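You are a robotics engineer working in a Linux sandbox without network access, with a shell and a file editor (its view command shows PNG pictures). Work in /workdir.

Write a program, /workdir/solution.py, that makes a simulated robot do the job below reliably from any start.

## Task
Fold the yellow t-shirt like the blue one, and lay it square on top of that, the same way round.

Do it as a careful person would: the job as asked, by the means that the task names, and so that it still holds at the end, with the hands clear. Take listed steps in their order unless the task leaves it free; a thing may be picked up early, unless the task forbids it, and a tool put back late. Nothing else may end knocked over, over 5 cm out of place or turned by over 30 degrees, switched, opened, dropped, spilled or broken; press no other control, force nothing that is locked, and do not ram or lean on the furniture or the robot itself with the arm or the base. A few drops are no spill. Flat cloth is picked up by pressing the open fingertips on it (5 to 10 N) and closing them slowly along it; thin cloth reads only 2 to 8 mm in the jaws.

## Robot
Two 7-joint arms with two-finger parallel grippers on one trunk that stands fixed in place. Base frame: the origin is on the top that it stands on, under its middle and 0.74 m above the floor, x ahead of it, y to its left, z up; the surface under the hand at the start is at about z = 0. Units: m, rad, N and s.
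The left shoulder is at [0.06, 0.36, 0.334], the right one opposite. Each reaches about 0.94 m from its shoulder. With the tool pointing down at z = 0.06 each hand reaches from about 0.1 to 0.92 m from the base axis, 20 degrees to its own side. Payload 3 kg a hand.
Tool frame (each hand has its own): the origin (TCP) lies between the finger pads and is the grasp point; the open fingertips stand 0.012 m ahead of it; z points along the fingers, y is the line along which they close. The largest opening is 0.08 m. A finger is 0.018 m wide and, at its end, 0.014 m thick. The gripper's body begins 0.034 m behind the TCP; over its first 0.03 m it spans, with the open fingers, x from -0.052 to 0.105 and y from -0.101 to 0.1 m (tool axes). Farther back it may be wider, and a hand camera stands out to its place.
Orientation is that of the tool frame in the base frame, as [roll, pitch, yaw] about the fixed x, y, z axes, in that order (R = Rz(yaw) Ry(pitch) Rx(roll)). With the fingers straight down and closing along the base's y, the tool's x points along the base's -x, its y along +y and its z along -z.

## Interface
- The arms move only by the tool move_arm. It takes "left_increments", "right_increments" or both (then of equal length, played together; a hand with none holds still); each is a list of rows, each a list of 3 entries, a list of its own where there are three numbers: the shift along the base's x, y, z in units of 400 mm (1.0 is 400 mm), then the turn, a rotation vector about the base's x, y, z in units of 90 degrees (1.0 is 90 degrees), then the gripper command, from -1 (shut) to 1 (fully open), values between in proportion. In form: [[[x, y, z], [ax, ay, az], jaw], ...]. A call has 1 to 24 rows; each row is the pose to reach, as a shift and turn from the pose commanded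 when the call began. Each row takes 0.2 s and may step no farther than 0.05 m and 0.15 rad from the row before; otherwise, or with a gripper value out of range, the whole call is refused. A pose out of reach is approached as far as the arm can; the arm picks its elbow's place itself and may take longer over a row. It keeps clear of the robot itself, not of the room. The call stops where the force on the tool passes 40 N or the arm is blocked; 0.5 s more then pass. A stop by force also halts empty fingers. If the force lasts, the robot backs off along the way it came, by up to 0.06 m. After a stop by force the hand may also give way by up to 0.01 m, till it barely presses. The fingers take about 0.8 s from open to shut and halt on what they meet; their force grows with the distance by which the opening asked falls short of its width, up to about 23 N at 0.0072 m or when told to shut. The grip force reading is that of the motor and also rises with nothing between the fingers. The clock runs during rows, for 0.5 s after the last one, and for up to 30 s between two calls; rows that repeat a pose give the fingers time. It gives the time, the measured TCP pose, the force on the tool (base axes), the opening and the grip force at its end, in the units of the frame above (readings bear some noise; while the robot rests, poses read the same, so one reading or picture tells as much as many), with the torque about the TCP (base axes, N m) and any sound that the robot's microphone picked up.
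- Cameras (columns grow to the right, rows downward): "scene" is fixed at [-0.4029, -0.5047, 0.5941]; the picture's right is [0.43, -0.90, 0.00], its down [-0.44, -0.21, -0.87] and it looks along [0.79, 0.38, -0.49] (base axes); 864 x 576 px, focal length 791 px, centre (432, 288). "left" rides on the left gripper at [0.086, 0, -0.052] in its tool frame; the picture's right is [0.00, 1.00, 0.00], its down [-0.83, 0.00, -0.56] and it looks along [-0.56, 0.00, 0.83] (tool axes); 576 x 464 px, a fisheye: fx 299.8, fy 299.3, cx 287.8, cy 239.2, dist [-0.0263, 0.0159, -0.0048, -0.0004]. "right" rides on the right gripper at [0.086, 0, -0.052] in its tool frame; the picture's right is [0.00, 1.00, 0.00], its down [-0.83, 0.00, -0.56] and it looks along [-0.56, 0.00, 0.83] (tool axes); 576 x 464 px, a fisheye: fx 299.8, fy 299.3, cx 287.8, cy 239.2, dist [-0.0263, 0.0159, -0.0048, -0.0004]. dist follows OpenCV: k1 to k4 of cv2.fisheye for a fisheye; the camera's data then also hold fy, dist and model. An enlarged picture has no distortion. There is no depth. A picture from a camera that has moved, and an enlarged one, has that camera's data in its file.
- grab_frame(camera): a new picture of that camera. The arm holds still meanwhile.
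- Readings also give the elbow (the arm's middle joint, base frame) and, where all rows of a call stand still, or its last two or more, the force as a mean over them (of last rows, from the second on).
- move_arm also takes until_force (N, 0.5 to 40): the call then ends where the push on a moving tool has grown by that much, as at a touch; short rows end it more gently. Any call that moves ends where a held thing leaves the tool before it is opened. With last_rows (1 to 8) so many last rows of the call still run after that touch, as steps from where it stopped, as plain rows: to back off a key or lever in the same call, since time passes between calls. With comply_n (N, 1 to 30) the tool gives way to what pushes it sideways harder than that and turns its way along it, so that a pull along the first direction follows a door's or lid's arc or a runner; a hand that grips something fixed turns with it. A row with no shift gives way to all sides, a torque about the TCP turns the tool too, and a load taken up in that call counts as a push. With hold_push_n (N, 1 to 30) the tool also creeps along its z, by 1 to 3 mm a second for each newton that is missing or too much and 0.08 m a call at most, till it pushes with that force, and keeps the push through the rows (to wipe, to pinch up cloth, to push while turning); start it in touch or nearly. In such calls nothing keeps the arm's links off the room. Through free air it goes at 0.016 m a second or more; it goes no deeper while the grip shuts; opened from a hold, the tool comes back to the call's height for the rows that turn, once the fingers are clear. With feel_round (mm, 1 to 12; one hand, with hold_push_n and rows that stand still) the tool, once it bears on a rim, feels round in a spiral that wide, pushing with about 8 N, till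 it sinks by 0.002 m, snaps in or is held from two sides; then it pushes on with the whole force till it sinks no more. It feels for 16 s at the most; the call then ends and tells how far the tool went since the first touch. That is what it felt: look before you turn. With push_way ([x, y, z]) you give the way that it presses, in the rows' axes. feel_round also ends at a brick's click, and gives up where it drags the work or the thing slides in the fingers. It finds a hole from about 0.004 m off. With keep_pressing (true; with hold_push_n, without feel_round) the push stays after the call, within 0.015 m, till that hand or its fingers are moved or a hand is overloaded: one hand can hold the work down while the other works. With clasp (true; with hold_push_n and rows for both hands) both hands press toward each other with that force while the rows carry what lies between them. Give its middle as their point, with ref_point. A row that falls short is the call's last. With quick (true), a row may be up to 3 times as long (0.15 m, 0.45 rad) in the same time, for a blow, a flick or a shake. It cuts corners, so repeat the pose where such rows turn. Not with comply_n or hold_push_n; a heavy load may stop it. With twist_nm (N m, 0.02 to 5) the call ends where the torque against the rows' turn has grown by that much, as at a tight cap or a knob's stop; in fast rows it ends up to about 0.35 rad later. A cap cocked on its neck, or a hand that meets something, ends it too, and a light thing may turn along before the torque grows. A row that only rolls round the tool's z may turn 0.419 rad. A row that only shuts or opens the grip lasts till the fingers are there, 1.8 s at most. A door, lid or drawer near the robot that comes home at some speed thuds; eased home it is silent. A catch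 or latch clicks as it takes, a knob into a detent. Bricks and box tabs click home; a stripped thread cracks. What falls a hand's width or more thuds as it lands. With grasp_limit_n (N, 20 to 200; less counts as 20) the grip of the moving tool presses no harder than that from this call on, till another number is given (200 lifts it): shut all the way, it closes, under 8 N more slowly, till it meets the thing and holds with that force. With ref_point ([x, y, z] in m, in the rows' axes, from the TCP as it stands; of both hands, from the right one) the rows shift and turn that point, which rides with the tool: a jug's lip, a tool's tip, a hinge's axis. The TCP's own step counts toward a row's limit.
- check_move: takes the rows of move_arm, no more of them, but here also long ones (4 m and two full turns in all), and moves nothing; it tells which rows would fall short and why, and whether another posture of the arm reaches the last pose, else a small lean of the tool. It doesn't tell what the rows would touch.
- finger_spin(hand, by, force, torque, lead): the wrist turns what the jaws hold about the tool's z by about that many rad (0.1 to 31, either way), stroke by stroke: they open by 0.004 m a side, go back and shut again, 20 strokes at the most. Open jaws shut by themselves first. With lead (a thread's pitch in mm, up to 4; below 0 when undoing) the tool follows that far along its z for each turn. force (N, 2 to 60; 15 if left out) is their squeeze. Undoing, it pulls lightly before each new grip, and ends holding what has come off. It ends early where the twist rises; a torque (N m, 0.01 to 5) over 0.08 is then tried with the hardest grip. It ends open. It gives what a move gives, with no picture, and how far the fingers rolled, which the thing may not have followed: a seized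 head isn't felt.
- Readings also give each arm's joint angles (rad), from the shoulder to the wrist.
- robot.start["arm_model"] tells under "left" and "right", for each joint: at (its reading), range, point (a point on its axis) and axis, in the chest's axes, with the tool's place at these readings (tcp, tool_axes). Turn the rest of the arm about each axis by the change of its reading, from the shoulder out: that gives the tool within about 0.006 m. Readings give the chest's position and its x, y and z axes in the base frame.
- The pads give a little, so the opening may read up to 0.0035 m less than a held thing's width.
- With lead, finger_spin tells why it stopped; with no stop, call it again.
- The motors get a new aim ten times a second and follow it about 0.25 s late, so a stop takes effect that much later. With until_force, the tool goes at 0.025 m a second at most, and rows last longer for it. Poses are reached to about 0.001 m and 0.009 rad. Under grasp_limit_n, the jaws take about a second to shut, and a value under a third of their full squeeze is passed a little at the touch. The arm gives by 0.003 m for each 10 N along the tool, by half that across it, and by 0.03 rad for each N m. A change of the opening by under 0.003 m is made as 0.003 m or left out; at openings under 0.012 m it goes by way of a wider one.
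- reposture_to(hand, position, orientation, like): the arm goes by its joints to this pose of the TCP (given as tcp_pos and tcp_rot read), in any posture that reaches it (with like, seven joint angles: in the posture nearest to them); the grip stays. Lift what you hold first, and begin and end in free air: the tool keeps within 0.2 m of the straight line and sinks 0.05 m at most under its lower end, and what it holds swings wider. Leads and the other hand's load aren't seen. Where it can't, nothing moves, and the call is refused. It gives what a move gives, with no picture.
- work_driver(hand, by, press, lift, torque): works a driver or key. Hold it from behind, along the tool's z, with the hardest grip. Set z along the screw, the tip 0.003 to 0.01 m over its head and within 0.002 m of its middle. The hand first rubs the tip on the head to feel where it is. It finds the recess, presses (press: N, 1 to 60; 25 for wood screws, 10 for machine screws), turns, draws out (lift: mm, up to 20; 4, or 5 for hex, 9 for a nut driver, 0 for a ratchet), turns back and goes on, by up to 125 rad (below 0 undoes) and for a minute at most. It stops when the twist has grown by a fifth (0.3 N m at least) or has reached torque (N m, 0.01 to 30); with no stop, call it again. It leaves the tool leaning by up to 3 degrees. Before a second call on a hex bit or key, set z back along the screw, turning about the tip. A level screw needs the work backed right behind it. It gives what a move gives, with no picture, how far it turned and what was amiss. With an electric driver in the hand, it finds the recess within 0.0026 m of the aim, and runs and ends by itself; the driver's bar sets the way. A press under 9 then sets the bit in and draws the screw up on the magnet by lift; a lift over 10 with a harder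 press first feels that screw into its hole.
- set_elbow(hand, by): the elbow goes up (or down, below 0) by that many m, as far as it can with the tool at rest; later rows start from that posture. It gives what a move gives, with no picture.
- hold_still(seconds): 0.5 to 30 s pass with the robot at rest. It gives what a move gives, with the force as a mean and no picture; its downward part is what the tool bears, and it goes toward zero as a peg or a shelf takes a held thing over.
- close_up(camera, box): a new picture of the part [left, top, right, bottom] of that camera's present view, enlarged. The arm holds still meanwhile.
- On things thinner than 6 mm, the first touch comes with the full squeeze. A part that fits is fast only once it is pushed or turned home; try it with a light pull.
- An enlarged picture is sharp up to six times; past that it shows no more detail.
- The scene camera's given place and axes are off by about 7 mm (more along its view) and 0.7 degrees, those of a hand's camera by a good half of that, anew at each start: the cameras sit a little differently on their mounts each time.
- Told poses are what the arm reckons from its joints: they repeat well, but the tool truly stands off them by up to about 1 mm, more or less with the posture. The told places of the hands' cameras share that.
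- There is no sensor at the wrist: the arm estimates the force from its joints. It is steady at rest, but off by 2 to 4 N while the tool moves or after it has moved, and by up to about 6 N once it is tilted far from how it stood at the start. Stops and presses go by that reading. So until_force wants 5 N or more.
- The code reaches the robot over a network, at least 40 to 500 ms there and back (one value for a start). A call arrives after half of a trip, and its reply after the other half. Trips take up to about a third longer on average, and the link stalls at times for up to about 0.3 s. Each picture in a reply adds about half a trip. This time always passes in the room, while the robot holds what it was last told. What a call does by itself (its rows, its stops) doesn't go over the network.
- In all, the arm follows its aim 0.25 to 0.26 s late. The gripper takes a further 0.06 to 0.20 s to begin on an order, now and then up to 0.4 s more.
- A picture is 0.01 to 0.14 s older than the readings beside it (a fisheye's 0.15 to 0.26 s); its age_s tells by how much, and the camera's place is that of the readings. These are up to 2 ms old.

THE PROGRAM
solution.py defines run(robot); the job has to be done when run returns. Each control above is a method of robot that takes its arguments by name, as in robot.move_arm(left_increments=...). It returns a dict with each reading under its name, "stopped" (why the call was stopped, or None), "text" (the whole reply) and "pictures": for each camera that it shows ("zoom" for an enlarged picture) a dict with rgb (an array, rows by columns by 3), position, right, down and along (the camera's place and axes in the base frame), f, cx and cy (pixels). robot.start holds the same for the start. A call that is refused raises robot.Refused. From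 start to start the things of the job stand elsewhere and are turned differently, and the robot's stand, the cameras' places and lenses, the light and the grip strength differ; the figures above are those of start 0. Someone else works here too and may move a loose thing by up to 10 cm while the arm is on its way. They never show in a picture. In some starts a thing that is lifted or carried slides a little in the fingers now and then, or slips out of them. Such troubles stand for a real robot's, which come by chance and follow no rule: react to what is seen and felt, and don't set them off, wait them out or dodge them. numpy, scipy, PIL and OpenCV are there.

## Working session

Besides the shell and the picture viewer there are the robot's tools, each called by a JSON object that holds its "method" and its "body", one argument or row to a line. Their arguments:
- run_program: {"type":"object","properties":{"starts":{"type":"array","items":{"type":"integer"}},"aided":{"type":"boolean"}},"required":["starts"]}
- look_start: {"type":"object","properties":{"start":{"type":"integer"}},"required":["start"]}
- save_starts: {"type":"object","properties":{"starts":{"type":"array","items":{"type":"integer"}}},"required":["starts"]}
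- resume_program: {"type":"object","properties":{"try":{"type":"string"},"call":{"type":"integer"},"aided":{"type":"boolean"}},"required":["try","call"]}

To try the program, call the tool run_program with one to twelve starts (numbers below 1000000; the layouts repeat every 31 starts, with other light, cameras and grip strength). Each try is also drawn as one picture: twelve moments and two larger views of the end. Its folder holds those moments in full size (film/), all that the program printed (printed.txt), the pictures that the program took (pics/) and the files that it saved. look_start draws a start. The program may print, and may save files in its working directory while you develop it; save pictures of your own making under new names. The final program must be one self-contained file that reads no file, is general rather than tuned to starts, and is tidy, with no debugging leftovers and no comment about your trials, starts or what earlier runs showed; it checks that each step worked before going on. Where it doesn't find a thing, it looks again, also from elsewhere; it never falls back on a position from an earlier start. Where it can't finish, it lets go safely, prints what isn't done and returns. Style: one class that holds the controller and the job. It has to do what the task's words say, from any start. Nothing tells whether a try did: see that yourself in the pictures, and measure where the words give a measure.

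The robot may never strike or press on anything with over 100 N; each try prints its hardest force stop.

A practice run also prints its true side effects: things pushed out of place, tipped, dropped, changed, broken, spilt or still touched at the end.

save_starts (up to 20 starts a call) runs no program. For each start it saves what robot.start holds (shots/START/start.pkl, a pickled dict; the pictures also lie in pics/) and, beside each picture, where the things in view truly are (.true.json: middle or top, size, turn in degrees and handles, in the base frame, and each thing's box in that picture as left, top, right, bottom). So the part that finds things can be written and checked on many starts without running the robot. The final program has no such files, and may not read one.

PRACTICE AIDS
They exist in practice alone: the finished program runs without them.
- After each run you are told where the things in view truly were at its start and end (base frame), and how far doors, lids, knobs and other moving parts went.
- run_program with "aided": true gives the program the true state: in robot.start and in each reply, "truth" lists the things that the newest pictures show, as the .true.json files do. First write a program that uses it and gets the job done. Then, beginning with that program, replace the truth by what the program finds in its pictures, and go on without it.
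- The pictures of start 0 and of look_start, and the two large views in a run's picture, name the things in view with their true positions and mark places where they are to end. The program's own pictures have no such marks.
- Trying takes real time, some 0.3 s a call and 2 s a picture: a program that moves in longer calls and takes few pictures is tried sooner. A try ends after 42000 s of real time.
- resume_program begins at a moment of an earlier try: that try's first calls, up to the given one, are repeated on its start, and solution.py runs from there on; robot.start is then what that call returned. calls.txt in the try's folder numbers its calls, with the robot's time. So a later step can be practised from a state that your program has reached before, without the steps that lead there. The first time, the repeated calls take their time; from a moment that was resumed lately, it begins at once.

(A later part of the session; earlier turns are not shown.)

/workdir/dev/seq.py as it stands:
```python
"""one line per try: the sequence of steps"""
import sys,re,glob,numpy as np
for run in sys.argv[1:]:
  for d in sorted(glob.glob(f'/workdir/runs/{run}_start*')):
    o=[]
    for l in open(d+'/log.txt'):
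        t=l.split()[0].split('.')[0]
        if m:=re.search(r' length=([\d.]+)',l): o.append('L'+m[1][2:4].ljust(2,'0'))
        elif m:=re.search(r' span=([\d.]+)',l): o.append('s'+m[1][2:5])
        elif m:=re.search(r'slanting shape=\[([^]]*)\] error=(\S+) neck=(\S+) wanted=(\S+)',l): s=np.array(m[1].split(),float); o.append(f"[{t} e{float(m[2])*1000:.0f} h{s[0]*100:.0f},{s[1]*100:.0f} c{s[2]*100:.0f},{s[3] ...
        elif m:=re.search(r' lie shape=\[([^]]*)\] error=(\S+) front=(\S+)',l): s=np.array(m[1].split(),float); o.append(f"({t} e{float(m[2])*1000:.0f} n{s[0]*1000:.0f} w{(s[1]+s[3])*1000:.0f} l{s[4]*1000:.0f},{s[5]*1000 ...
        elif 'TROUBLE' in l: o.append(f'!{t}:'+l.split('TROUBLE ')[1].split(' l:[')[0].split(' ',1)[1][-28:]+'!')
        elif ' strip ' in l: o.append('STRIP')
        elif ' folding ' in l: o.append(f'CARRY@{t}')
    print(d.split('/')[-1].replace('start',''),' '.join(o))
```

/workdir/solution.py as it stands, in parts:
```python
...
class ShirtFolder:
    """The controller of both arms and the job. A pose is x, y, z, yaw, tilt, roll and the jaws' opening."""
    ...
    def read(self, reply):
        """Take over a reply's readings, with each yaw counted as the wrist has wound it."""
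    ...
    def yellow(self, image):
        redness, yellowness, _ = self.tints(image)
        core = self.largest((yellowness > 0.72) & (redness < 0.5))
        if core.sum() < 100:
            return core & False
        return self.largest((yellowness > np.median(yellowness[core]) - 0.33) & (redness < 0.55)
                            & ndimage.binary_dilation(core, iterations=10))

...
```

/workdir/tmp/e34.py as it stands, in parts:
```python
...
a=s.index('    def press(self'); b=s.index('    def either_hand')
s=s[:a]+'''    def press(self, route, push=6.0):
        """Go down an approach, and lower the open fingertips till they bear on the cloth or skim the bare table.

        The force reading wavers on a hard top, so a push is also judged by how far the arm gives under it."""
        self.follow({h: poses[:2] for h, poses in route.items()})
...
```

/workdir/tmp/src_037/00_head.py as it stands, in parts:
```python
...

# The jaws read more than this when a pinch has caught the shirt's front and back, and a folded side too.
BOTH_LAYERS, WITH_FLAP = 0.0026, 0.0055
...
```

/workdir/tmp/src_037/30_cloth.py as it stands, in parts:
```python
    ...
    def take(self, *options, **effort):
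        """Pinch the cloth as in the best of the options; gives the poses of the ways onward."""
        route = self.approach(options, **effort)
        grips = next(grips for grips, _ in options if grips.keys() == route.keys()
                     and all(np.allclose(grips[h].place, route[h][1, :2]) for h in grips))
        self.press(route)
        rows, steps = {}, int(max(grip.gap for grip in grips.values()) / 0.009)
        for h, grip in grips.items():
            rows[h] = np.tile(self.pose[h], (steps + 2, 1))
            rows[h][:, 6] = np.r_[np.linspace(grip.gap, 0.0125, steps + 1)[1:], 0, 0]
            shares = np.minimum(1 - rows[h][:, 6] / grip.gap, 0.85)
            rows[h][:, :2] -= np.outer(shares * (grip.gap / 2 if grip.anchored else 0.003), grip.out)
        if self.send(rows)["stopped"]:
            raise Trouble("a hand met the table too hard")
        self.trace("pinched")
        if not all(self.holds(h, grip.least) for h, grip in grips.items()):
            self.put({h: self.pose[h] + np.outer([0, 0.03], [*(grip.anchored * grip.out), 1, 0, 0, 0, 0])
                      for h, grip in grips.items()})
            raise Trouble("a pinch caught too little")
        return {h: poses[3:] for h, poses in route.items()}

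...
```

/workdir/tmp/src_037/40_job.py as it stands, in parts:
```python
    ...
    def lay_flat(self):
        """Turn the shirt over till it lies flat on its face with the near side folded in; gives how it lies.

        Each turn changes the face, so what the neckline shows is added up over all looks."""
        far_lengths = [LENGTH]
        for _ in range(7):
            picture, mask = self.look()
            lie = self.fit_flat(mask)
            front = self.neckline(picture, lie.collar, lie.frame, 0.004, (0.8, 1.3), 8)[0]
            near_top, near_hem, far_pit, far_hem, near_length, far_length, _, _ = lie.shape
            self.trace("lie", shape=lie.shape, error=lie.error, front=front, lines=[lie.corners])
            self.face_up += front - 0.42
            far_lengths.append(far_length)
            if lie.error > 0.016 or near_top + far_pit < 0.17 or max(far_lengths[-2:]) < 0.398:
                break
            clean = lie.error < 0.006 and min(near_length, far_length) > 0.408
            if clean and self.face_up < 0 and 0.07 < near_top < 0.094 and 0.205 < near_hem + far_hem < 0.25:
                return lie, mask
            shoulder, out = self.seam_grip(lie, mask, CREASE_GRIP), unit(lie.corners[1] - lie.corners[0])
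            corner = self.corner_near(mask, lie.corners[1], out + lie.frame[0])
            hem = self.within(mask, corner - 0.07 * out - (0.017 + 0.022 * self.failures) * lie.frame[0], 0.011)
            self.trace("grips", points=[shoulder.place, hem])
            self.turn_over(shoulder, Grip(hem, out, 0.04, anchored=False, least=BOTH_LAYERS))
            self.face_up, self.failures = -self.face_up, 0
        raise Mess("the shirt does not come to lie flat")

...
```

View /workdir/tmp/a.png

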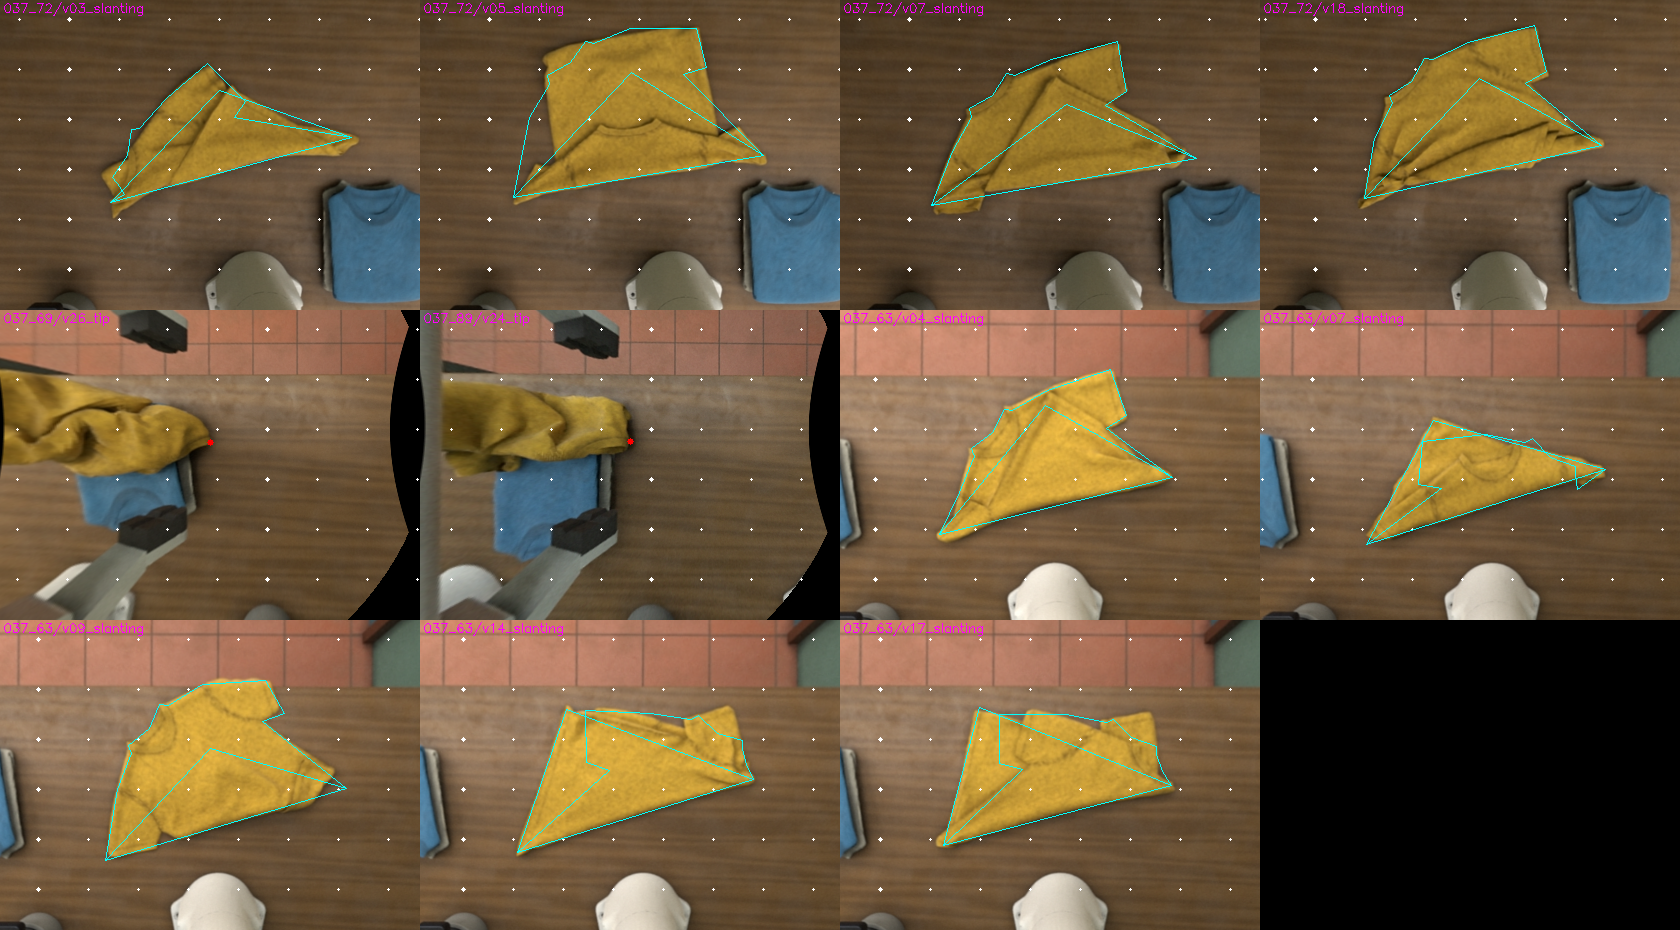

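```bash
cd /workdir && for r in 030 031 032 033 034 035 036; do python dev/seq.py $r; done 2>/dev/null | sed 's/the shirt//; s/rt does not come to lie flat/NOFLAT/g; s/a pinch caught too little/PINCH/g' | cut -c1-900
```

```text
030_12 
030_13 
030_14 
030_15 
030_16 
030_17 
030_18 
030_19 
030_20 
030_21 
031_22 
031_23 
031_24 
031_25 
031_26 
031_27 
031_28 
031_29 
031_30 
032_31 L30 L50 s524 [100 e4 h44,17 c5,-17 +] s394 (152 e4 n89 w251 l401,429 F) s393 (191 e2 n88 w248 l426,426 B) STRIP !313:no clear way for the arms! CARRY@398 !470: does not show in the middle!
032_42 L43 L50 s442 L49 s455 L50 s526 [161 e10 h44,15 c9,-23 +] s394 (204 e3 n92 w288 l414,420 B) s394 (244 e4 n91 w242 l426,428 F) s393 (285 e3 n93 w247 l426,429 B) STRIP CARRY@391 !515:s not lie square on the pile!
032_43 L36 L50 s53 [96 e8 h41,16 c8,-20 +] s394 (134 e9 n85 w241 l391,350 B) s323 (170 e7 n89 w216 l359,403 F) s38 (209 e3 n97 w247 l425,428 B) STRIP CARRY@310 !375:s not lie square on the pile!
032_45 L39 L47 s513 [106 e9 h41,15 c6,-15 +] s395 (142 e28 n24 w77 l434,344 B) !142:NOFLAT! L48 L50 s501 [239 e6 h42,15 c5,-18 +] s394 (279 e4 n94 w255 l396,434 B) STRIP CARRY@365 !438: does not show in the middle!
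032_50 L29 L49 s487 [107 e13 h40,13 c12,-27 -] L50 s505 [181 e7 h41,14 c7,-21 +] s386 (229 e7 n80 w196 l382,404 B) s394 (277 e3 n98 w206 l426,434 F) s393 (319 e3 n96 w245 l423,443 B) STRIP !449:a hand fell short of its way! CARRY@518 !526:pose is now the measured one! !548:e shirt is not folded neatly!
032_59 L33 !54: does not hang from the hand! !59:no clear way for the arms! !59:no clear way for the arms! !59:no clear way for the arms! !59:no clear way for the arms! !59:no clear way for the arms! !59:no clear way for the arms! !59:no clear way for the arms! !59:no clear way for the arms!
033_33 L43 L50 s47 [92 e9 h41,20 c2,-7 +] s395 (141 e15 n125 w151 l393,386 B) !152:omething stands under a hand! (157 e13 n72 w270 l389,366 B) s394 (198 e8 n102 w240 l439,410 B) s393 (235 e11 n102 w178 l444,408 B) !247:omething stands under a hand! (252 e10 n76 w272 l444,373 B) s393 (289 e10 n27 w307 l423,413 B) !289:NOFLAT!
033_40 L38 L50 s527 [94 e5 h43,14 c8,-22 +] s393 (137 e4 n84 w246 l405,428 B) s393 (178 e3 n80 w231 l423,434 F) s389 (218 e2 n87 w230 l424,430 B) STRIP CARRY@332
033_47 L37 L48 s5 [94 e9 h36,20 c8,-22 +] s389 (156 e4 n85 w298 l411,433 B) s394 (199 e3 n79 w228 l426,439 F) STRIP CARRY@316 !347:e shirt is not folded neatly! L36
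033_55 L32 L49 s467 L49 s449 L50 s523 [135 e7 h43,15 c-1,-13 +] s394 (180 e6 n81 w280 l402,433 B) s394 (222 e3 n89 w229 l426,435 F) s394 (263 e3 n80 w226 l424,437 B) STRIP CARRY@382 !442:e shirt is not folded neatly! L35
033_56 L39 L48 s525 [94 e7 h39,17 c10,-21 +] s394 (146 e4 n87 w271 l400,426 B) s395 (191 e5 n80 w275 l427,394 F) s393 (235 e5 n96 w170 l438,396 B) s395 (277 e7 n72 w233 l427,373 F) s393 (319 e6 n85 w231 l444,371 B) s394 (364 e5 n92 w232 l430,370 F) s392 !403:NOFLAT!
033_60 L42 L50 s529 [101 e7 h41,16 c8,-21 +] s394 (152 e3 n86 w268 l421,428 F) s394 (196 e5 n78 w298 l436,384 B) s389 (245 e7 n87 w190 l436,373 F) s394 (301 e5 n91 w201 l437,381 B) s394 (345 e7 n84 w208 l437,361 F) s394 (389 e5 n85 w202 l446,378 B) s394 !422:NOFLAT!
034_37 L38 L43 s433 L49 s467 L50 s529 [149 e8 h44,15 c8,-22 -] !165:PINCH! [171 e8 h43,15 c9,-23 -] L47 s484 [235 e5 h39,17 c7,-21 +] s37 (279 e5 n77 w261 l374,435 B) s391 (313 e3 n88 w233 l425,434 F) s394 (352 e3 n91 w231 l423,428 B) STRIP CARRY@458 !541:e shirt is not folded neatly! L38
034_44 !19: hand met the table too hard! L34 L50 s516 [111 e8 h44,14 c-0,-15 -] L47 s487 !158:irt slipped from the fingers! L44 L46 s458 L50 s502 [283 e5 h35,19 c6,-23 +] s333 (327 e29 n-2 w314 l370,403 B) !327:NOFLAT!
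034_73 L27 L50 s525 [92 e9 h41,16 c9,-24 +] s393 (143 e4 n88 w272 l402,427 F) s393 (177 e2 n92 w251 l423,438 F) s39 (215 e3 n87 w247 l419,436 B) STRIP !315:PINCH! CARRY@359 !386:e shirt is not folded neatly! L29
034_86 L40 L50 s496 [89 e11 h41,13 c9,-27 -] L50 s43 L48 s471 [169 e9 h40,14 c10,-20 +] s387 (216 e6 n97 w247 l381,430 B) !247:PINCH! (253 e5 n99 w252 l390,429 B) !281:PINCH! (285 e4 n97 w257 l397,429 B) s395 (325 e6 n99 w277 l439,378 F) s357 (366 e7 n101 w186 l416,402 B) s394 (407 e9 n84 w220 l439,358 F) s393 (448 e6 n89 w228 l428,367 B) !448:NOFLAT!
034_90 L38 L50 s528 [104 e10 h45,14 c8,-21 +] s394 (146 e4 n63 w293 l407,444 F) s395 (184 e3 n88 w257 l432,435 B) s394 (221 e3 n77 w236 l435,436 B) s395 (259 e3 n86 w247 l429,428 F) s393 (293 e3 n80 w246 l429,441 B) STRIP CARRY@385 !435:e shirt is not folded neatly! !457: does not hang from the hand!
034_91 L43 L50 s501 [100 e14 h46,18 c2,-9 +] L46 s449 L49 s477 [190 e12 h38,21 c5,-11 +] L47 s472 [252 e5 h42,16 c4,-12 +] s389 (299 e5 n91 w264 l405,421 F) s395 (341 e3 n85 w233 l430,429 B) STRIP CARRY@474
035_104 L27 L50 s529 [108 e7 h43,15 c8,-23 +] s395 (151 e5 n76 w267 l395,432 B) s394 (190 e3 n82 w242 l429,426 F) s391 (230 e4 n78 w242 l417,435 B) STRIP CARRY@349 !380:e shirt is not folded neatly! L30
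035_64 L33 L49 s508 [86 e5 h44,15 c3,-15 +] s394 (135 e6 n87 w261 l401,436 B) s393 (177 e2 n82 w238 l427,438 F) s394 (216 e3 n81 w236 l420,440 B) STRIP !332:PINCH! CARRY@380 !420:s not lie square on the pile! L29
035_68 L36 L42 s442 L50 s525 [134 e5 h42,16 c6,-22 -] L48 s419 L48 s418 L47 s417 L47 s439 L50 s508 [306 e14 h42,15 c12,-26 -] L50 s47 [375 e6 h38,16 c8,-23 +] s322 (421 e16 n72 w224 l349,335 B) !421:NOFLAT!
035_74 L39 L50 s46 L50 s422 L50 s486 [159 e11 h42,21 c6,-10 +] L45 s414 L45 s408 L50 s417 L49 s427 L47 s42 L46 s444 !345: come to hang by its corners! [360 e52 h26,8 c7,-2 +] L25 L49 s407 L47 s412 L50 s475 [500 e14 h39,17 c12,-24 +] L50 s507 [573 e4 h41,17 c8,-22 +] s393 (620 e9 n77 w249 l384,360 B) s341 (657 e5 n90 w222 l369,452 B) s378 (695 e5 n79 w280 l434,383 F) s394 (735 e7 n80 w222 l438,373 B) !735:NOFLAT!
035_75 L33 L50 s529 [107 e6 h44,15 c9,-22 -] L47 s438 L50 s522 [207 e11 h38,19 c10,-24 +] L37 L50 s485 [304 e6 h34,16 c8,-23 +] s316 (355 e33 n35 w56 l403,325 B) !355:NOFLAT!
035_76 L40 L47 s457 L50 s488 [137 e13 h40,22 c6,-10 +] L47 s436 L48 s439 L50 s495 [255 e6 h40,15 c4,-18 +] s395 (304 e25 n44 w59 l461,368 B) !304:NOFLAT!
036_105 L47 L52 s498 [101 e7 h43,20 c4,-10 +] s394 (143 e3 n104 w283 l417,439 B) s393 (184 e3 n86 w247 l436,428 F) s393 (224 e3 n84 w237 l430,433 B) STRIP CARRY@376 !450:e shirt is not folded neatly!
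036_106 L37 L50 s486 [121 e13 h39,17 c12,-24 -] L52 s513 [199 e5 h38,17 c8,-23 +] L50 s526 [281 e5 h41,18 c4,-17 +] s387 (328 e28 n94 w125 l413,323 B) !328:NOFLAT!
036_107 L40 L43 s426 L48 !100:pose is now the measured one! L35 L50 s466 L47 s465 L52 s47 [271 e15 h40,17 c14,-23 -]
036_93 L30 L52 s529 [116 e9 h45,14 c8,-22 +] s395 (171 e4 n108 w274 l416,439 F) s393 (215 e3 n88 w248 l440,435 B) STRIP !363:PINCH! CARRY@438 !531:e shirt is not folded neatly!
036_95 L37 L52 s529 [100 e9 h45,14 c8,-23 +] s385 (153 e4 n108 w280 l419,432 B) s394 (197 e3 n83 w239 l426,438 F) s394 (241 e3 n93 w244 l429,438 B) STRIP CARRY@371 !384:a hand fell short of its way! !407:e shirt is not folded neatly!
036_99 L36 L43 s426 L48 s407 L50 s456 L50 s45 L52 s499 [220 e5 h41,17 c6,-19 -] L49 s476 [284 e8 h45,10 c8,-18 +] s385 (326 e4 n111 w275 l412,420 B) s394 (365 e4 n78 w230 l418,422 F) s386 (405 e4 n76 w227 l421,422 B) STRIP !473:e shirt is not folded neatly!
```

```bash
cd /workdir && cat dev/flaps.py; python dev/flaps.py 037_57 037_65 037_78 037_84 037_137 037_69 037_89 037_71 037_62; for s in 57 65 78 84 137 69 89 71 62; do echo == $s; grep -E " carry | folding |pinched" runs/037_start$s/log.txt | grep -A3 " carry " | grep -E "pinched|folding|carry" | head -4 | sed 's/q=\[[^]]*\]//g; s/F\[[^]]*\]//g' | cut -c1-250; done
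```

```text
"""per carry: the strip's collar half (collar up, far side right) and the first look on the pile (mirrored so that the far side is right)"""
import sys,re; sys.path[:0]=['/workdir/dev','/workdir']
import numpy as np, cv2, glob, vis, os
from solution import *
x=ShirtFolder.__new__(ShirtFolder); ims=[]; N=int(os.environ.get('N',250)); R=.15
def crop(p,c,h,z,flip):
    g=np.stack(np.meshgrid(np.linspace(R,-R,N),np.linspace(R,-R,N)*flip,indexing='ij'),2)@axes_of(h).T+c
    im=x.sample(p,np.dstack([g,np.full(g.shape[:2],z)])).astype(float)
    return np.ascontiguousarray(np.clip(im*200/np.percentile(im[...,0],90),0,255).astype(np.uint8)[...,::-1])
for r in sys.argv[1:]:
    d=f"/workdir/runs/{r.replace('_','_start')}"; L=open(d+'/log.txt').read()
    v=np.array(re.findall(r'survey.* pile=\[([^]]*)\]',L.split('folding')[0])[-1].split(),float)
    s=np.array(re.findall(r'strip box=\[([^]]*)\]',L)[-1].split(),float); a=b=None
    for f in sorted(glob.glob(d+'/pics/*zoom.png')):
        p=vis.load(f); m=x.yellow(x.top_view(p,.006))
        if not m.any(): continue
        c=MAP[m].mean(0)
        if np.linalg.norm(c-s[:2])<.008: a=p; b=None
        if a is not None and b is None and np.linalg.norm(c-v[:2])<.08: b=p
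    flip=1 if s[2]>0 else -1
    i=crop(a,s[:2]+.1*along(s[2]),s[2],.012,flip); cv2.putText(i,r,(4,14),0,.5,(255,0,255),1)
    ims.append(np.vstack([i,crop(b,v[:2],v[2],.045,-flip) if b is not None else i*0]))
C=int(os.environ.get('C',6)); ims+=[ims[0]*0]*(-len(ims)%C)
cv2.imwrite('tmp/a.png',np.vstack([np.hstack(ims[i:i+C]) for i in range(0,len(ims),C)]))
== 57
 339.0  2946 carry hang=0.177 gaps=[0.038 0.041] options=[([0.0, 0.0, 0.0, 0.0, 0.0], 'right'), ([0.0, 0.0, 0.0, 0.0, 0.0], 'left'), ([0.09, 0.13, 0.06, 0.0, 0.04], 'right'), ([0.09, 0.14, -0.06, 0.0, 0.05], 'right')]
 386.7  3133 pinched l:[ 0.438  0.055  0.021 -3.154 -0.014 -0.107]  w=0.0051  r:[ 0.292  0.054  0.019  0.093 -0.37   0.112]  w=0.0047 
 407.2  3227 carry hang=0.164 gaps=[0.047 0.047] options=[([0.0, 0.0, 0.0, 0.0, 0.0], 'right'), ([0.0, 0.0, 0.0, 0.0, 0.0], 'left'), ([0.08, 0.14, 0.0, 0.0, 0.03], 'right'), ([0.08, 0.15, -0.12, 0.0, 0.04], 'right')]
 456.3  3421 pinched l:[ 0.436  0.058  0.021 -2.938 -0.449 -0.109]  w=0.007  r:[0.292 0.065 0.018 0.006 0.023 0.112]  w=0.0062 
== 65
 326.7  2718 carry hang=0.178 gaps=[0.04  0.038] options=[([0.0, 0.0, 0.0, 0.0, 0.0], 'left'), ([0.0, 0.0, 0.0, 0.0, 0.0], 'right'), ([-0.13, -0.09, 0.0, 0.0, 1.02], 'left'), ([-0.19, -0.14, 0.0, 0.0, 1.02], 'left')]
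 375.4  2973 pinched l:[ 0.377 -0.101  0.021 -3.206 -0.478  0.116]  w=0.0101  r:[ 0.234 -0.094  0.019  3.2    0.527  0.112]  w=0.0067 
 375.4  2973 folding lead=left drawn=[0. 0.] pile=[0.332 0.11  3.098 0.212 0.174] end=[-1.526 -0.23   0.079  4.224 -0.015 -0.439]
== 78
 576.7  4583 carry hang=0.171 gaps=[0.038 0.047] options=[([0.0, 0.0, 0.0, 0.0, 0.0], 'left'), ([0.0, 0.0, 0.0, 0.0, 0.0], 'right'), ([-0.33, -0.26, -0.88, 0.0, 1.11], 'left'), ([-0.31, -0.25, -0.87, 0.0, 1.12], 'left')]
 618.4  4714 pinched l:[ 0.388 -0.019  0.021  0.018  0.677 -0.122]  w=0.0084  r:[ 0.252 -0.012  0.019  0.048 -0.218 -0.107]  w=0.0087 
 618.4  4714 folding lead=left drawn=[0. 0.] pile=[ 0.326  0.323 -3.134  0.217  0.178] end=[ 1.644  0.377  0.471  1.462 -0.519  0.332]
== 84
 367.4  3182 carry hang=0.175 gaps=[0.038 0.044] options=[([0.0, 0.0, 0.0, 0.0, 0.0], 'left'), ([0.0, 0.0, 0.0, 0.0, 0.0], 'right'), ([-0.35, -0.23, -0.44, 0.0, 1.05], 'left'), ([-0.3, -0.2, -0.67, 0.0, 1.06], 'left')]
 416.3  3430 pinched l:[ 0.38  -0.011  0.021 -3.113 -0.517  0.119]  w=0.0077  r:[ 0.244  0.001  0.019 -0.192 -0.035 -0.107]  w=0.0068 
 416.3  3430 folding lead=left drawn=[0. 0.] pile=[0.279 0.226 3.051 0.214 0.177] end=[-1.702 -0.419 -0.214  1.474 -0.039  0.363]
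== 137
 490.5  4141 carry hang=0.175 gaps=[0.043 0.038] options=[([0.0, 0.0, 0.0, 0.0, 0.0], 'right'), ([0.0, 0.0, 0.0, 0.0, 0.0], 'left'), ([0.12, -0.15, 0.37, 0.0, 0.03], 'left'), ([0.16, -0.2, 0.71, 0.0, 0.04], 'left')]
 537.2  4346 pinched l:[ 0.324  0.009  0.022 -3.062 -0.473 -0.115]  w=0.008  r:[ 0.183  0.031  0.02  -0.389  0.124  0.114]  w=0.0075 
 537.2  4346 folding lead=right drawn=[0. 0.] pile=[ 0.293 -0.214 -0.123  0.215  0.177] end=[-1.845 -0.146  0.576  1.338  0.497  0.493]
== 69
 473.3  4031 carry hang=0.179 gaps=[0.038 0.041] options=[([0.0, 0.0, 0.0, 0.0, 0.0], 'left'), ([0.0, 0.0, 0.0, 0.0, 0.0], 'right'), ([-0.11, -0.13, -0.23, 0.0, 1.02], 'left'), ([-0.13, -0.14, -0.31, -0.03, 1.03], 'left')]
 520.0  4192 pinched l:[ 0.362 -0.013  0.021 -3.224 -0.428  0.117]  w=0.0085  r:[ 0.224 -0.002  0.02   3.254  0.532  0.115]  w=0.0074 
 520.0  4192 folding lead=left drawn=[0. 0.] pile=[ 0.336  0.235 -3.035  0.215  0.177] end=[-1.305 -0.277 -0.338  4.581  0.378 -0.378]
 579.7  4713 pinched l:[0.363 0.229 0.52  0.004 0.351 0.002]  w=0.0784  r:[ 0.338  0.233  0.064  0.933 -0.006 -0.   ]  w=0.003 
== 89
 393.6  3284 carry hang=0.177 gaps=[0.038 0.041] options=[([0.0, 0.0, 0.0, 0.0, 0.0], 'left'), ([0.0, 0.0, 0.0, 0.0, 0.0], 'right'), ([-0.13, -0.12, -0.35, 0.0, 1.02], 'left'), ([-0.13, -0.12, -0.4, -0.03, 1.04], 'left')]
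 440.5  3471 pinched l:[ 0.388 -0.015  0.021 -3.219 -0.445  0.108]  w=0.0079  r:[ 0.243 -0.006  0.021  2.896  0.328  0.107]  w=0.0079 
 440.5  3471 folding lead=left drawn=[0. 0.] pile=[0.271 0.176 3.092 0.215 0.178] end=[-1.542 -0.325 -0.419  4.383  0.295 -0.587]
 484.2  3932 pinched l:[ 0.361  0.176  0.52  -0.009  0.352 -0.006]  w=0.0799  r:[ 0.337  0.182  0.059  1.512 -0.005  0.163]  w=0.0073 
== 71
 401.7  3425 carry hang=0.184 gaps=[0.038 0.041] options=[([0.0, 0.0, 0.0, 0.0, 0.0], 'left'), ([0.0, 0.0, 0.0, 0.0, 0.0], 'right'), ([-0.11, -0.12, -0.18, 0.0, 1.03], 'left'), ([-0.17, -0.2, -0.51, 0.03, 1.05], 'left')]
 446.9  3620 pinched l:[ 0.345 -0.009  0.022  0.086  0.703 -0.117]  w=0.0083  r:[ 0.218  0.001  0.02  -0.055 -0.119 -0.115]  w=0.0075 
 446.9  3620 folding lead=left drawn=[0. 0.] pile=[ 0.353  0.279 -2.997  0.214  0.177] end=[ 1.767  0.456  0.481  1.577 -0.557  0.496]
 502.0  4236 pinched l:[ 0.377  0.273  0.52   0.002  0.354 -0.005]  w=0.0782  r:[ 0.354  0.279  0.065  0.43  -0.003  0.006]  w=0.007 
== 62
 322.9  2574 carry hang=0.181 gaps=[0.038 0.04 ] options=[([0.23, 0.2, 0.51, 0.0, 0.05], 'right'), ([0.19, 0.17, 0.39, 0.03, 0.07], 'right')]
 347.6  2704 pinched l:[ 0.289 -0.004  0.019 -0.009  0.019 -0.114]  w=0.0073  r:[ 0.435 -0.014  0.019  2.784 -0.421  0.107]  w=0.0075 
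 347.6  2704 folding lead=right drawn=[-0.268 -0.207] pile=[ 0.235 -0.593  0.069  0.216  0.177] end=[-0.998 -0.27   0.391  2.14  -0.303 -0.385]
 404.2  3227 pinched l:[ 0.379  0.306  0.52  -0.011  0.353 -0.002]  w=0.0781  r:[ 0.233 -0.594  0.064 -1.798  0.206  0.006]  w=0.0077 
```

View /workdir/tmp/a.png

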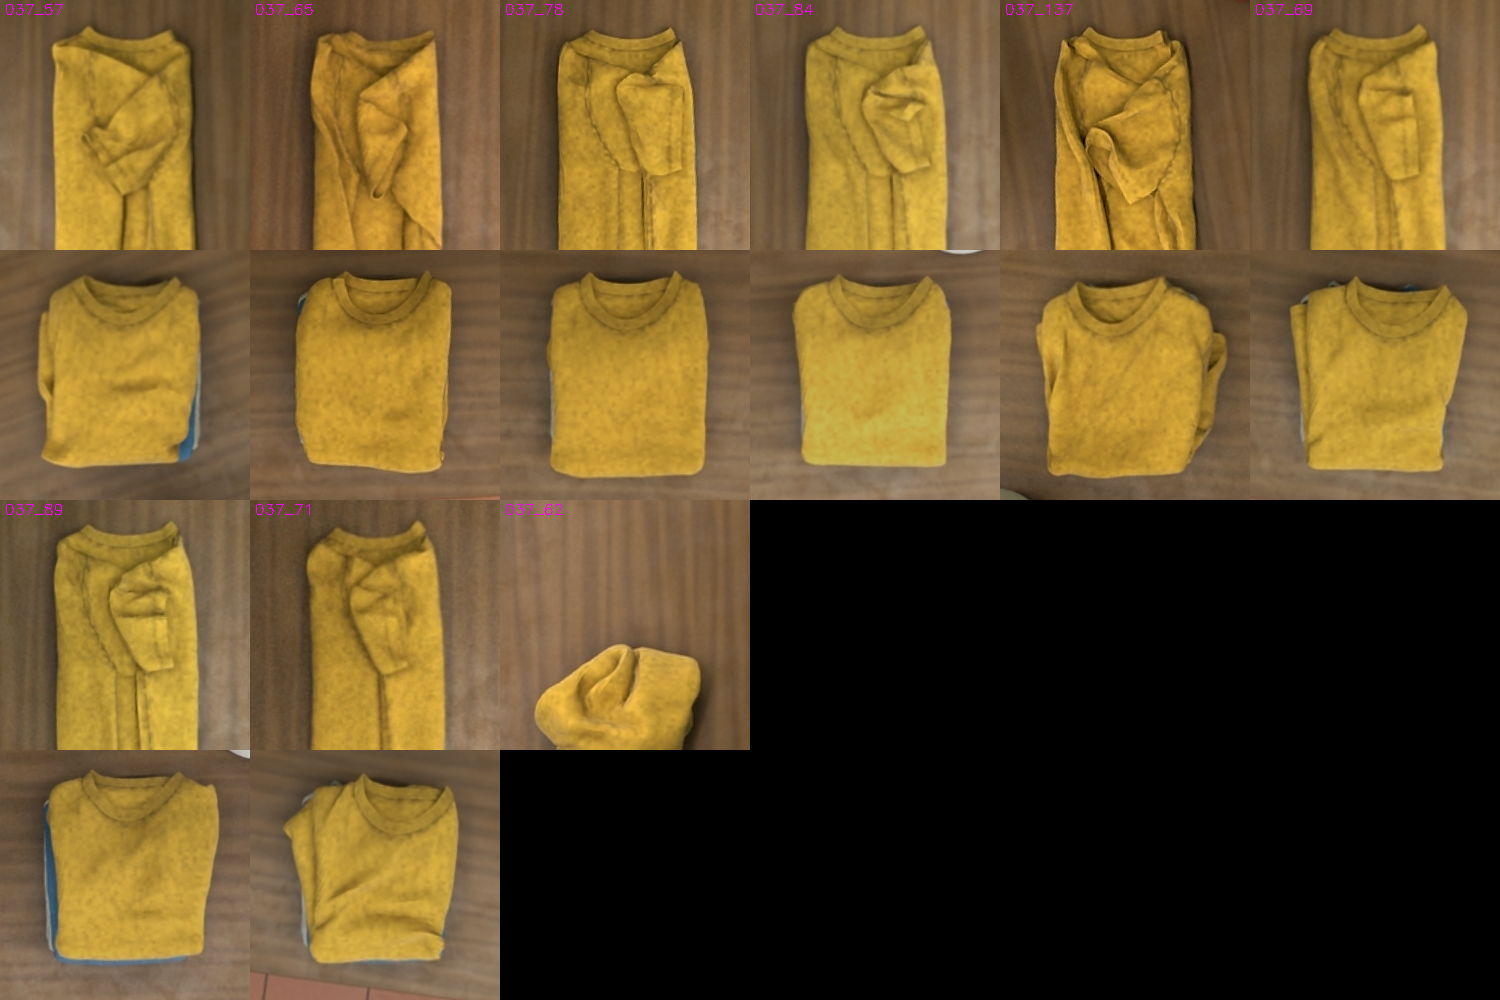

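```bash
cd /workdir && for s in 65 78 84 69 71 89; do ls runs/037_start$s/pics/*scene.png | sed -n 2,3p; done > tmp/l.txt; cat tmp/l.txt | head -3; python - <<'E'
import cv2,numpy as np,sys,json
sys.path[:0]=['dev','.']
import vis
from solution import *
x=ShirtFolder.__new__(ShirtFolder)
fs=open('tmp/l.txt').read().split(); ims=[]
for f in fs:
    im=cv2.imread(f); m=x.yellow(im[...,::-1]); 
    if not m.any(): ims.append(np.zeros((400,400,3),np.uint8)); continue
    r,c=[int(v.mean()) for v in np.nonzero(m)]
    p=np.pad(im,((150,150),(150,150),(0,0)))[r+10:r+290,c+10:c+290]
    p=cv2.resize(p,(400,400)); cv2.putText(p,f[5:17]+f[-13:-10],(4,16),0,.55,(255,0,255),1); ims.append(p)
cv2.imwrite('tmp/a.png',np.vstack([np.hstack(ims[i:i+4]) for i in range(0,12,4)]))
E
```

```text
runs/037_start65/pics/159_scene.png
runs/037_start65/pics/166_scene.png
runs/037_start78/pics/270_scene.png
```

View /workdir/tmp/a.png

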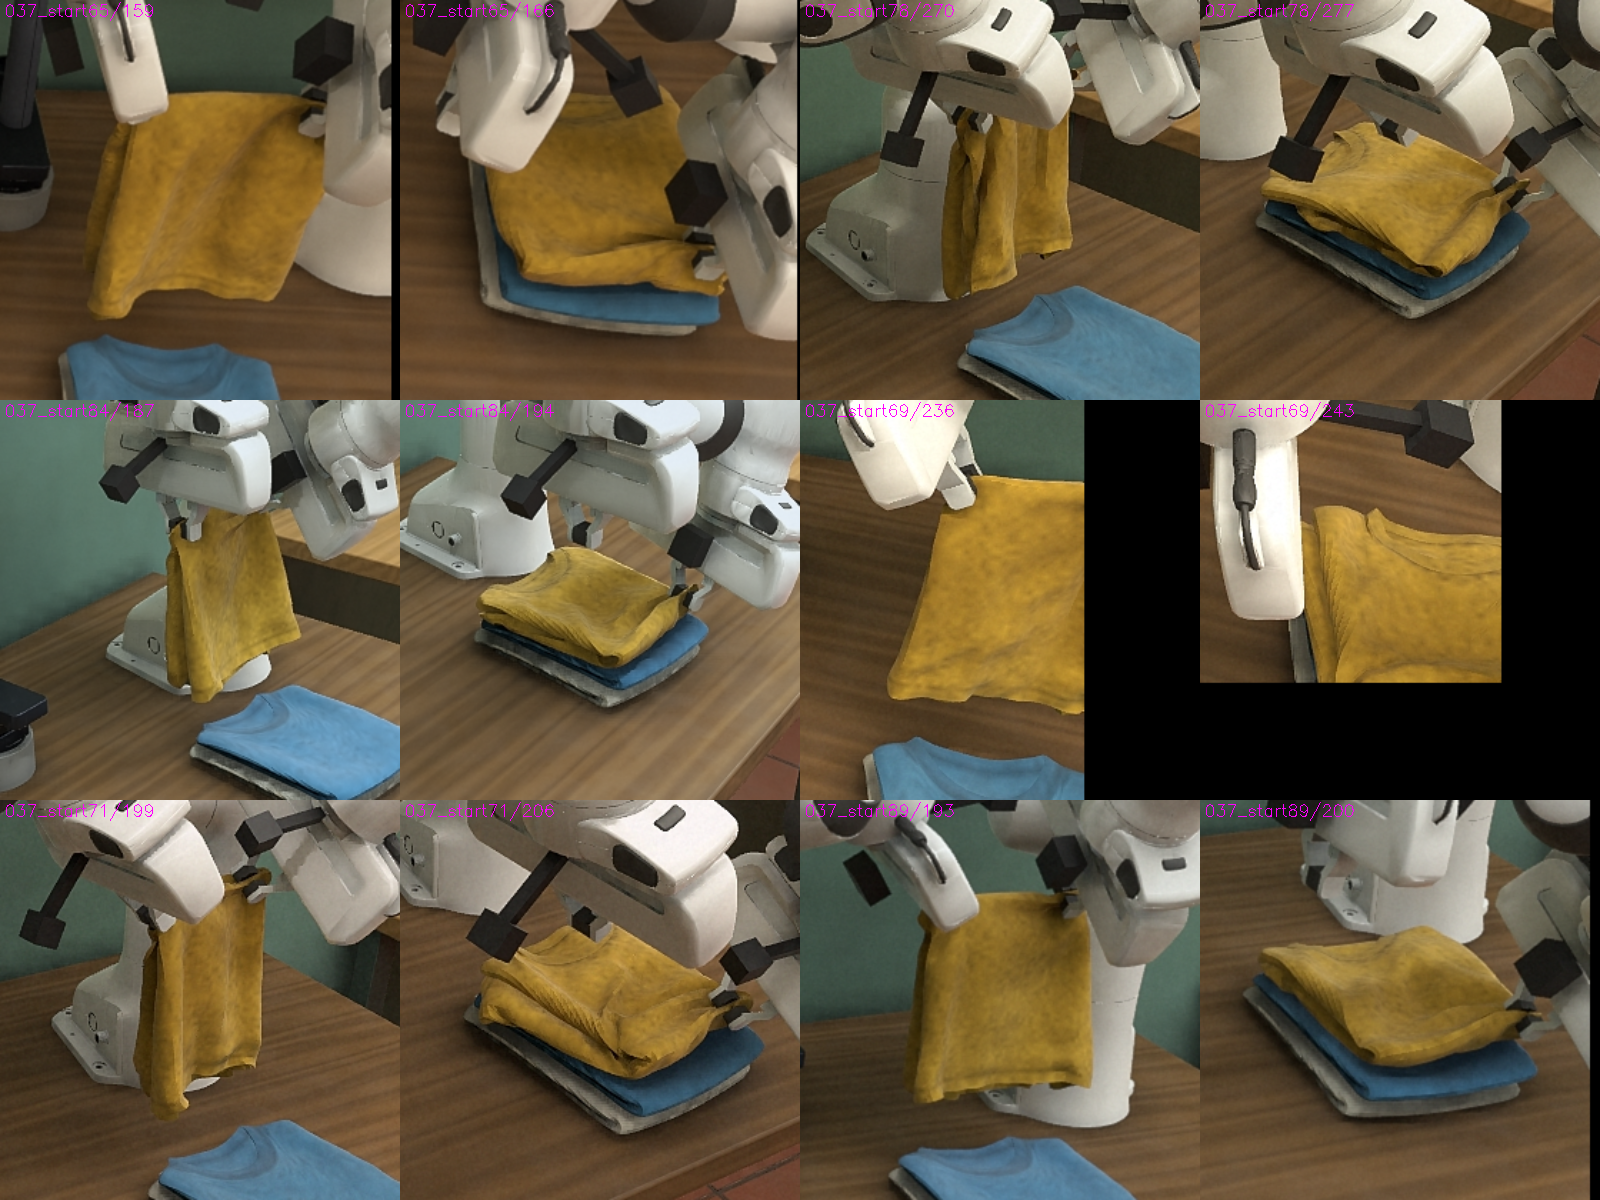

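```bash
cd /workdir && python dev/oncheck.py 037_62 036_93 036_105 032_31 032_43 032_50 2>&1 | cut -c1-150; cp tmp/a.png tmp/b.png; ls runs/037_start62/pics | sed -n '135,175p' | tr '\n' ' '
```

```text
037_62 181_zoom.png
    packet box=[ 0.239 -0.596  0.029  0.2    0.178] over=0.012 fill=1.033
    check front=0.697 offset=[-0.009  0.009] bare=0.056 rough=0.11599999666213989 miss=0.019 turn=-0.04 size=[0.21  0.201]
    the shirt is not of the blue one's size
037_62 183_zoom.png
    packet box=[ 0.24  -0.596  0.024  0.201  0.178] over=0.012 fill=1.032
    check front=0.7 offset=[-0.01   0.009] bare=0.057 rough=0.11599999666213989 miss=0.019 turn=-0.045 size=[0.212 0.2  ]
    the shirt is not of the blue one's size
037_62 195_zoom.png
    packet box=[ 0.24  -0.596  0.026  0.2    0.178] over=0.012 fill=1.031
    check front=0.714 offset=[-0.01  0.01] bare=0.057 rough=0.11900000274181366 miss=0.019 turn=-0.043 size=[0.212 0.199]
    the shirt is not of the blue one's size
036_93 185_zoom.png
    packet box=[ 0.257 -0.588  0.032  0.212  0.212] over=0.039 fill=0.99
    not neat
    check front=0.083 offset=[-0.006 -0.017] bare=0.049 rough=0.10300000011920929 miss=0.063 turn=-0.045 size=[0.225 0.257]
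    the collar does not show in the middle
036_93 195_zoom.png
    packet box=[ 0.238 -0.601  0.221  0.225  0.217] over=0.037 fill=0.986
    not neat
    check front=0.192 offset=[-0.004  0.02 ] bare=0.02 rough=0.14900000393390656 miss=0.055 turn=0.144 size=[0.236 0.257]
    the collar does not show in the middle
036_93 209_zoom.png
    packet box=[ 0.226 -0.604  0.21   0.223  0.218] over=0.036 fill=0.992
    not neat
    check front=0.123 offset=[-0.017  0.01 ] bare=0.008 rough=0.17000000178813934 miss=0.053 turn=0.133 size=[0.239 0.258]
    the collar does not show in the middle
036_105 170_zoom.png
    packet box=[ 0.334 -0.484  0.587  0.203  0.191] over=0.014 fill=0.993
    check front=0.141 offset=[-0.008  0.017] bare=0.028 rough=0.1469999998807907 miss=0.03 turn=0.032 size=[0.213 0.209]
    the collar does not show in the middle
036_105 180_zoom.png
    packet box=[ 0.318 -0.498  0.669  0.212  0.196] over=0.019 fill=0.975
    not neat
    check front=0.097 offset=[-0.003  0.017] bare=0.0 rough=0.12600000202655792 miss=0.038 turn=0.114 size=[0.222 0.218]
    the collar does not show in the middle
036_105 192_zoom.png
    packet box=[ 0.315 -0.501  0.699  0.21   0.198] over=0.017 fill=0.977
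    not neat
    check front=0.168 offset=[0.016 0.003] bare=0.0 rough=0.14800000190734863 miss=0.038 turn=0.144 size=[0.221 0.22 ]
    the collar does not show in the middle
032_31 168_zoom.png
    packet box=[ 0.207 -0.582  0.151  0.217  0.185] over=0.012 fill=1.004
    check front=0.305 offset=[0.004 0.02 ] bare=0.013 rough=0.10000000149011612 miss=0.03 turn=0.074 size=[0.23 0.19]
    the collar does not show in the middle
032_31 179_zoom.png
    packet box=[ 0.22  -0.586  0.124  0.218  0.195] over=0.013 fill=0.984
    check front=0.358 offset=[-0.016  0.02 ] bare=0.0 rough=0.18299999833106995 miss=0.029 turn=0.047 size=[0.232 0.205]
    the collar does not show in the middle
032_43 169_zoom.png
    packet box=[ 0.29  -0.508  0.647  0.209  0.196] over=0.01 fill=1.011
    check front=0.727 offset=[0.    0.011] bare=0.016 rough=0.09700000286102295 miss=0.03 turn=0.093 size=[0.22  0.205]
    the shirt does not lie square on the pile
032_43 181_zoom.png
    packet box=[ 0.307 -0.503  0.557  0.214  0.195] over=0.009 fill=1.003
    check front=0.542 offset=[-0.002  0.013] bare=0.0 rough=0.08100000023841858 miss=0.02 turn=0.003 size=[0.224 0.202]
    OK
277_zoom.json 277_zoom.png 
```

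View /workdir/tmp/b.png

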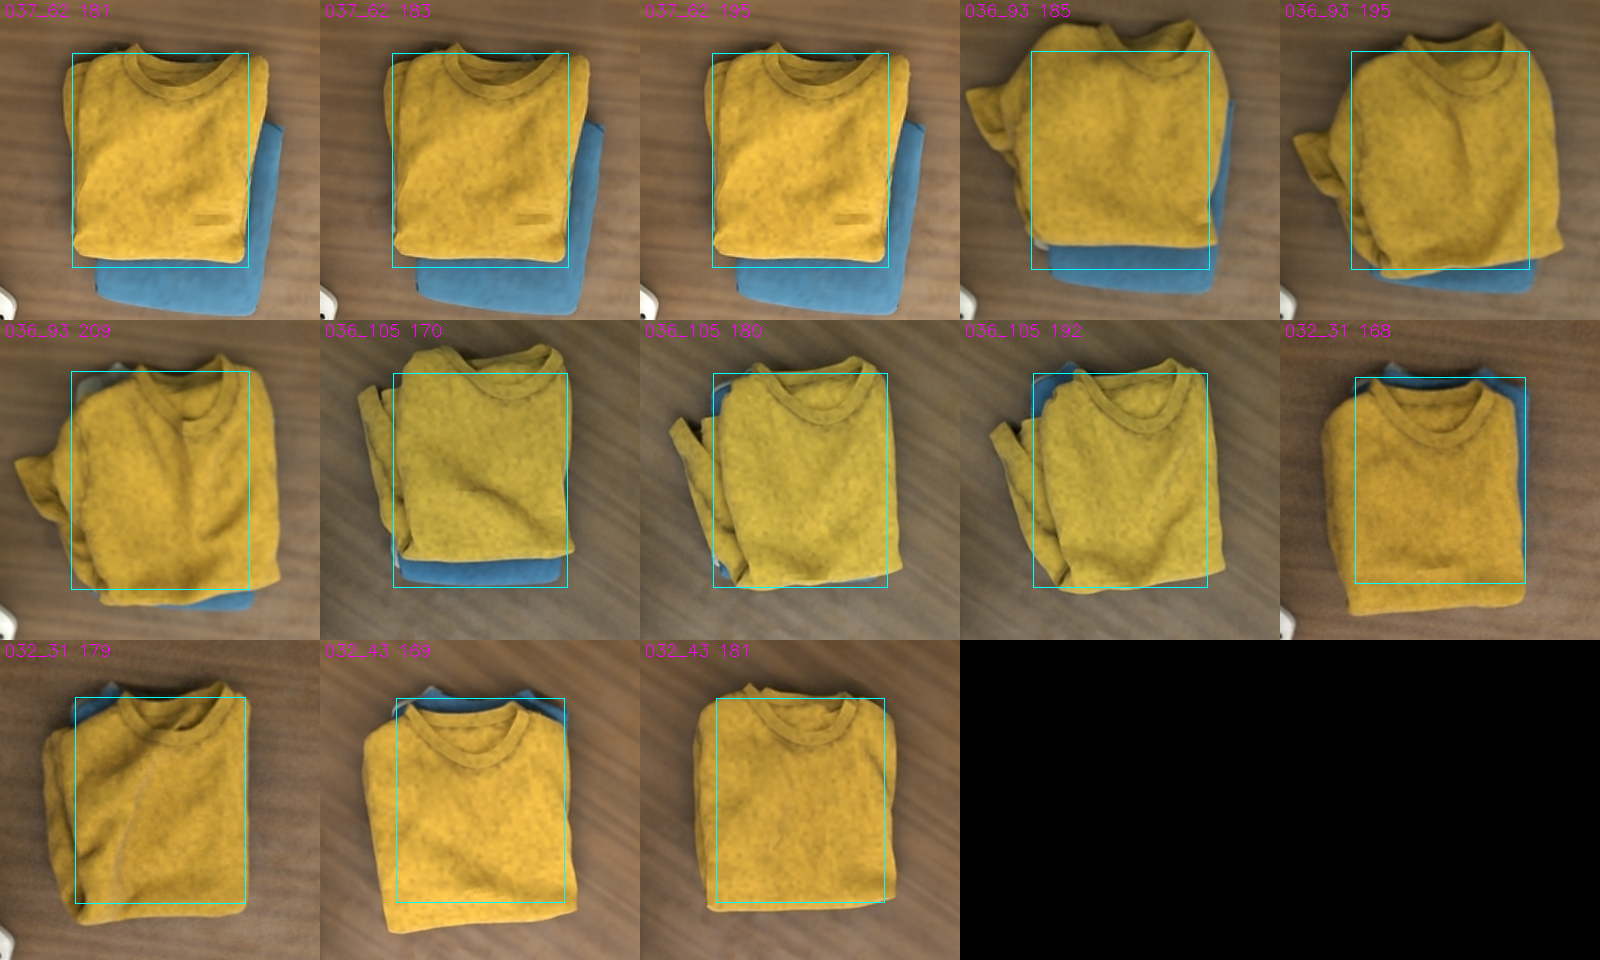

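```bash
cd /workdir && sed -n '/def staging/,/def square_up/p' tmp/src_032/40_job.py | head -120; for r in 032_start31 032_start43 036_start93 036_start105 037_start62; do grep -E " folding | stages " runs/$r/log.txt | cut -c1-250; done; ls runs/037_start62/pics/*scene.png
```

```text
 398.3  2547 folding lead=right drawn=[-0.216 -0.178] pile=[ 0.227 -0.597  0.077  0.208  0.171] end=[-1.369 -0.297  0.208  1.769 -0.491 -0.253]
 310.5  1729 folding lead=right drawn=[-0.088 -0.266] pile=[ 0.31  -0.506  0.554  0.204  0.169] end=[-0.955 -0.134  0.304  2.262 -0.35  -0.177]
 438.2  2016 folding lead=right drawn=[-0.25  -0.202] pile=[ 0.232 -0.599  0.077  0.218  0.179] end=[-1.291 -0.366  0.458  1.965 -0.324 -0.43 ]
 376.4  1677 folding lead=right drawn=[-0.068 -0.188] pile=[ 0.317 -0.504  0.555  0.215  0.176] end=[-0.937 -0.144 -0.047  2.17  -0.246 -0.198]
 347.6  2704 folding lead=right drawn=[-0.268 -0.207] pile=[ 0.235 -0.593  0.069  0.216  0.177] end=[-0.998 -0.27   0.391  2.14  -0.303 -0.385]
runs/037_start62/pics/000_scene.png
runs/037_start62/pics/168_scene.png
runs/037_start62/pics/175_scene.pngsed: can't read tmp/src_032/40_job.py: No such file or directory
```

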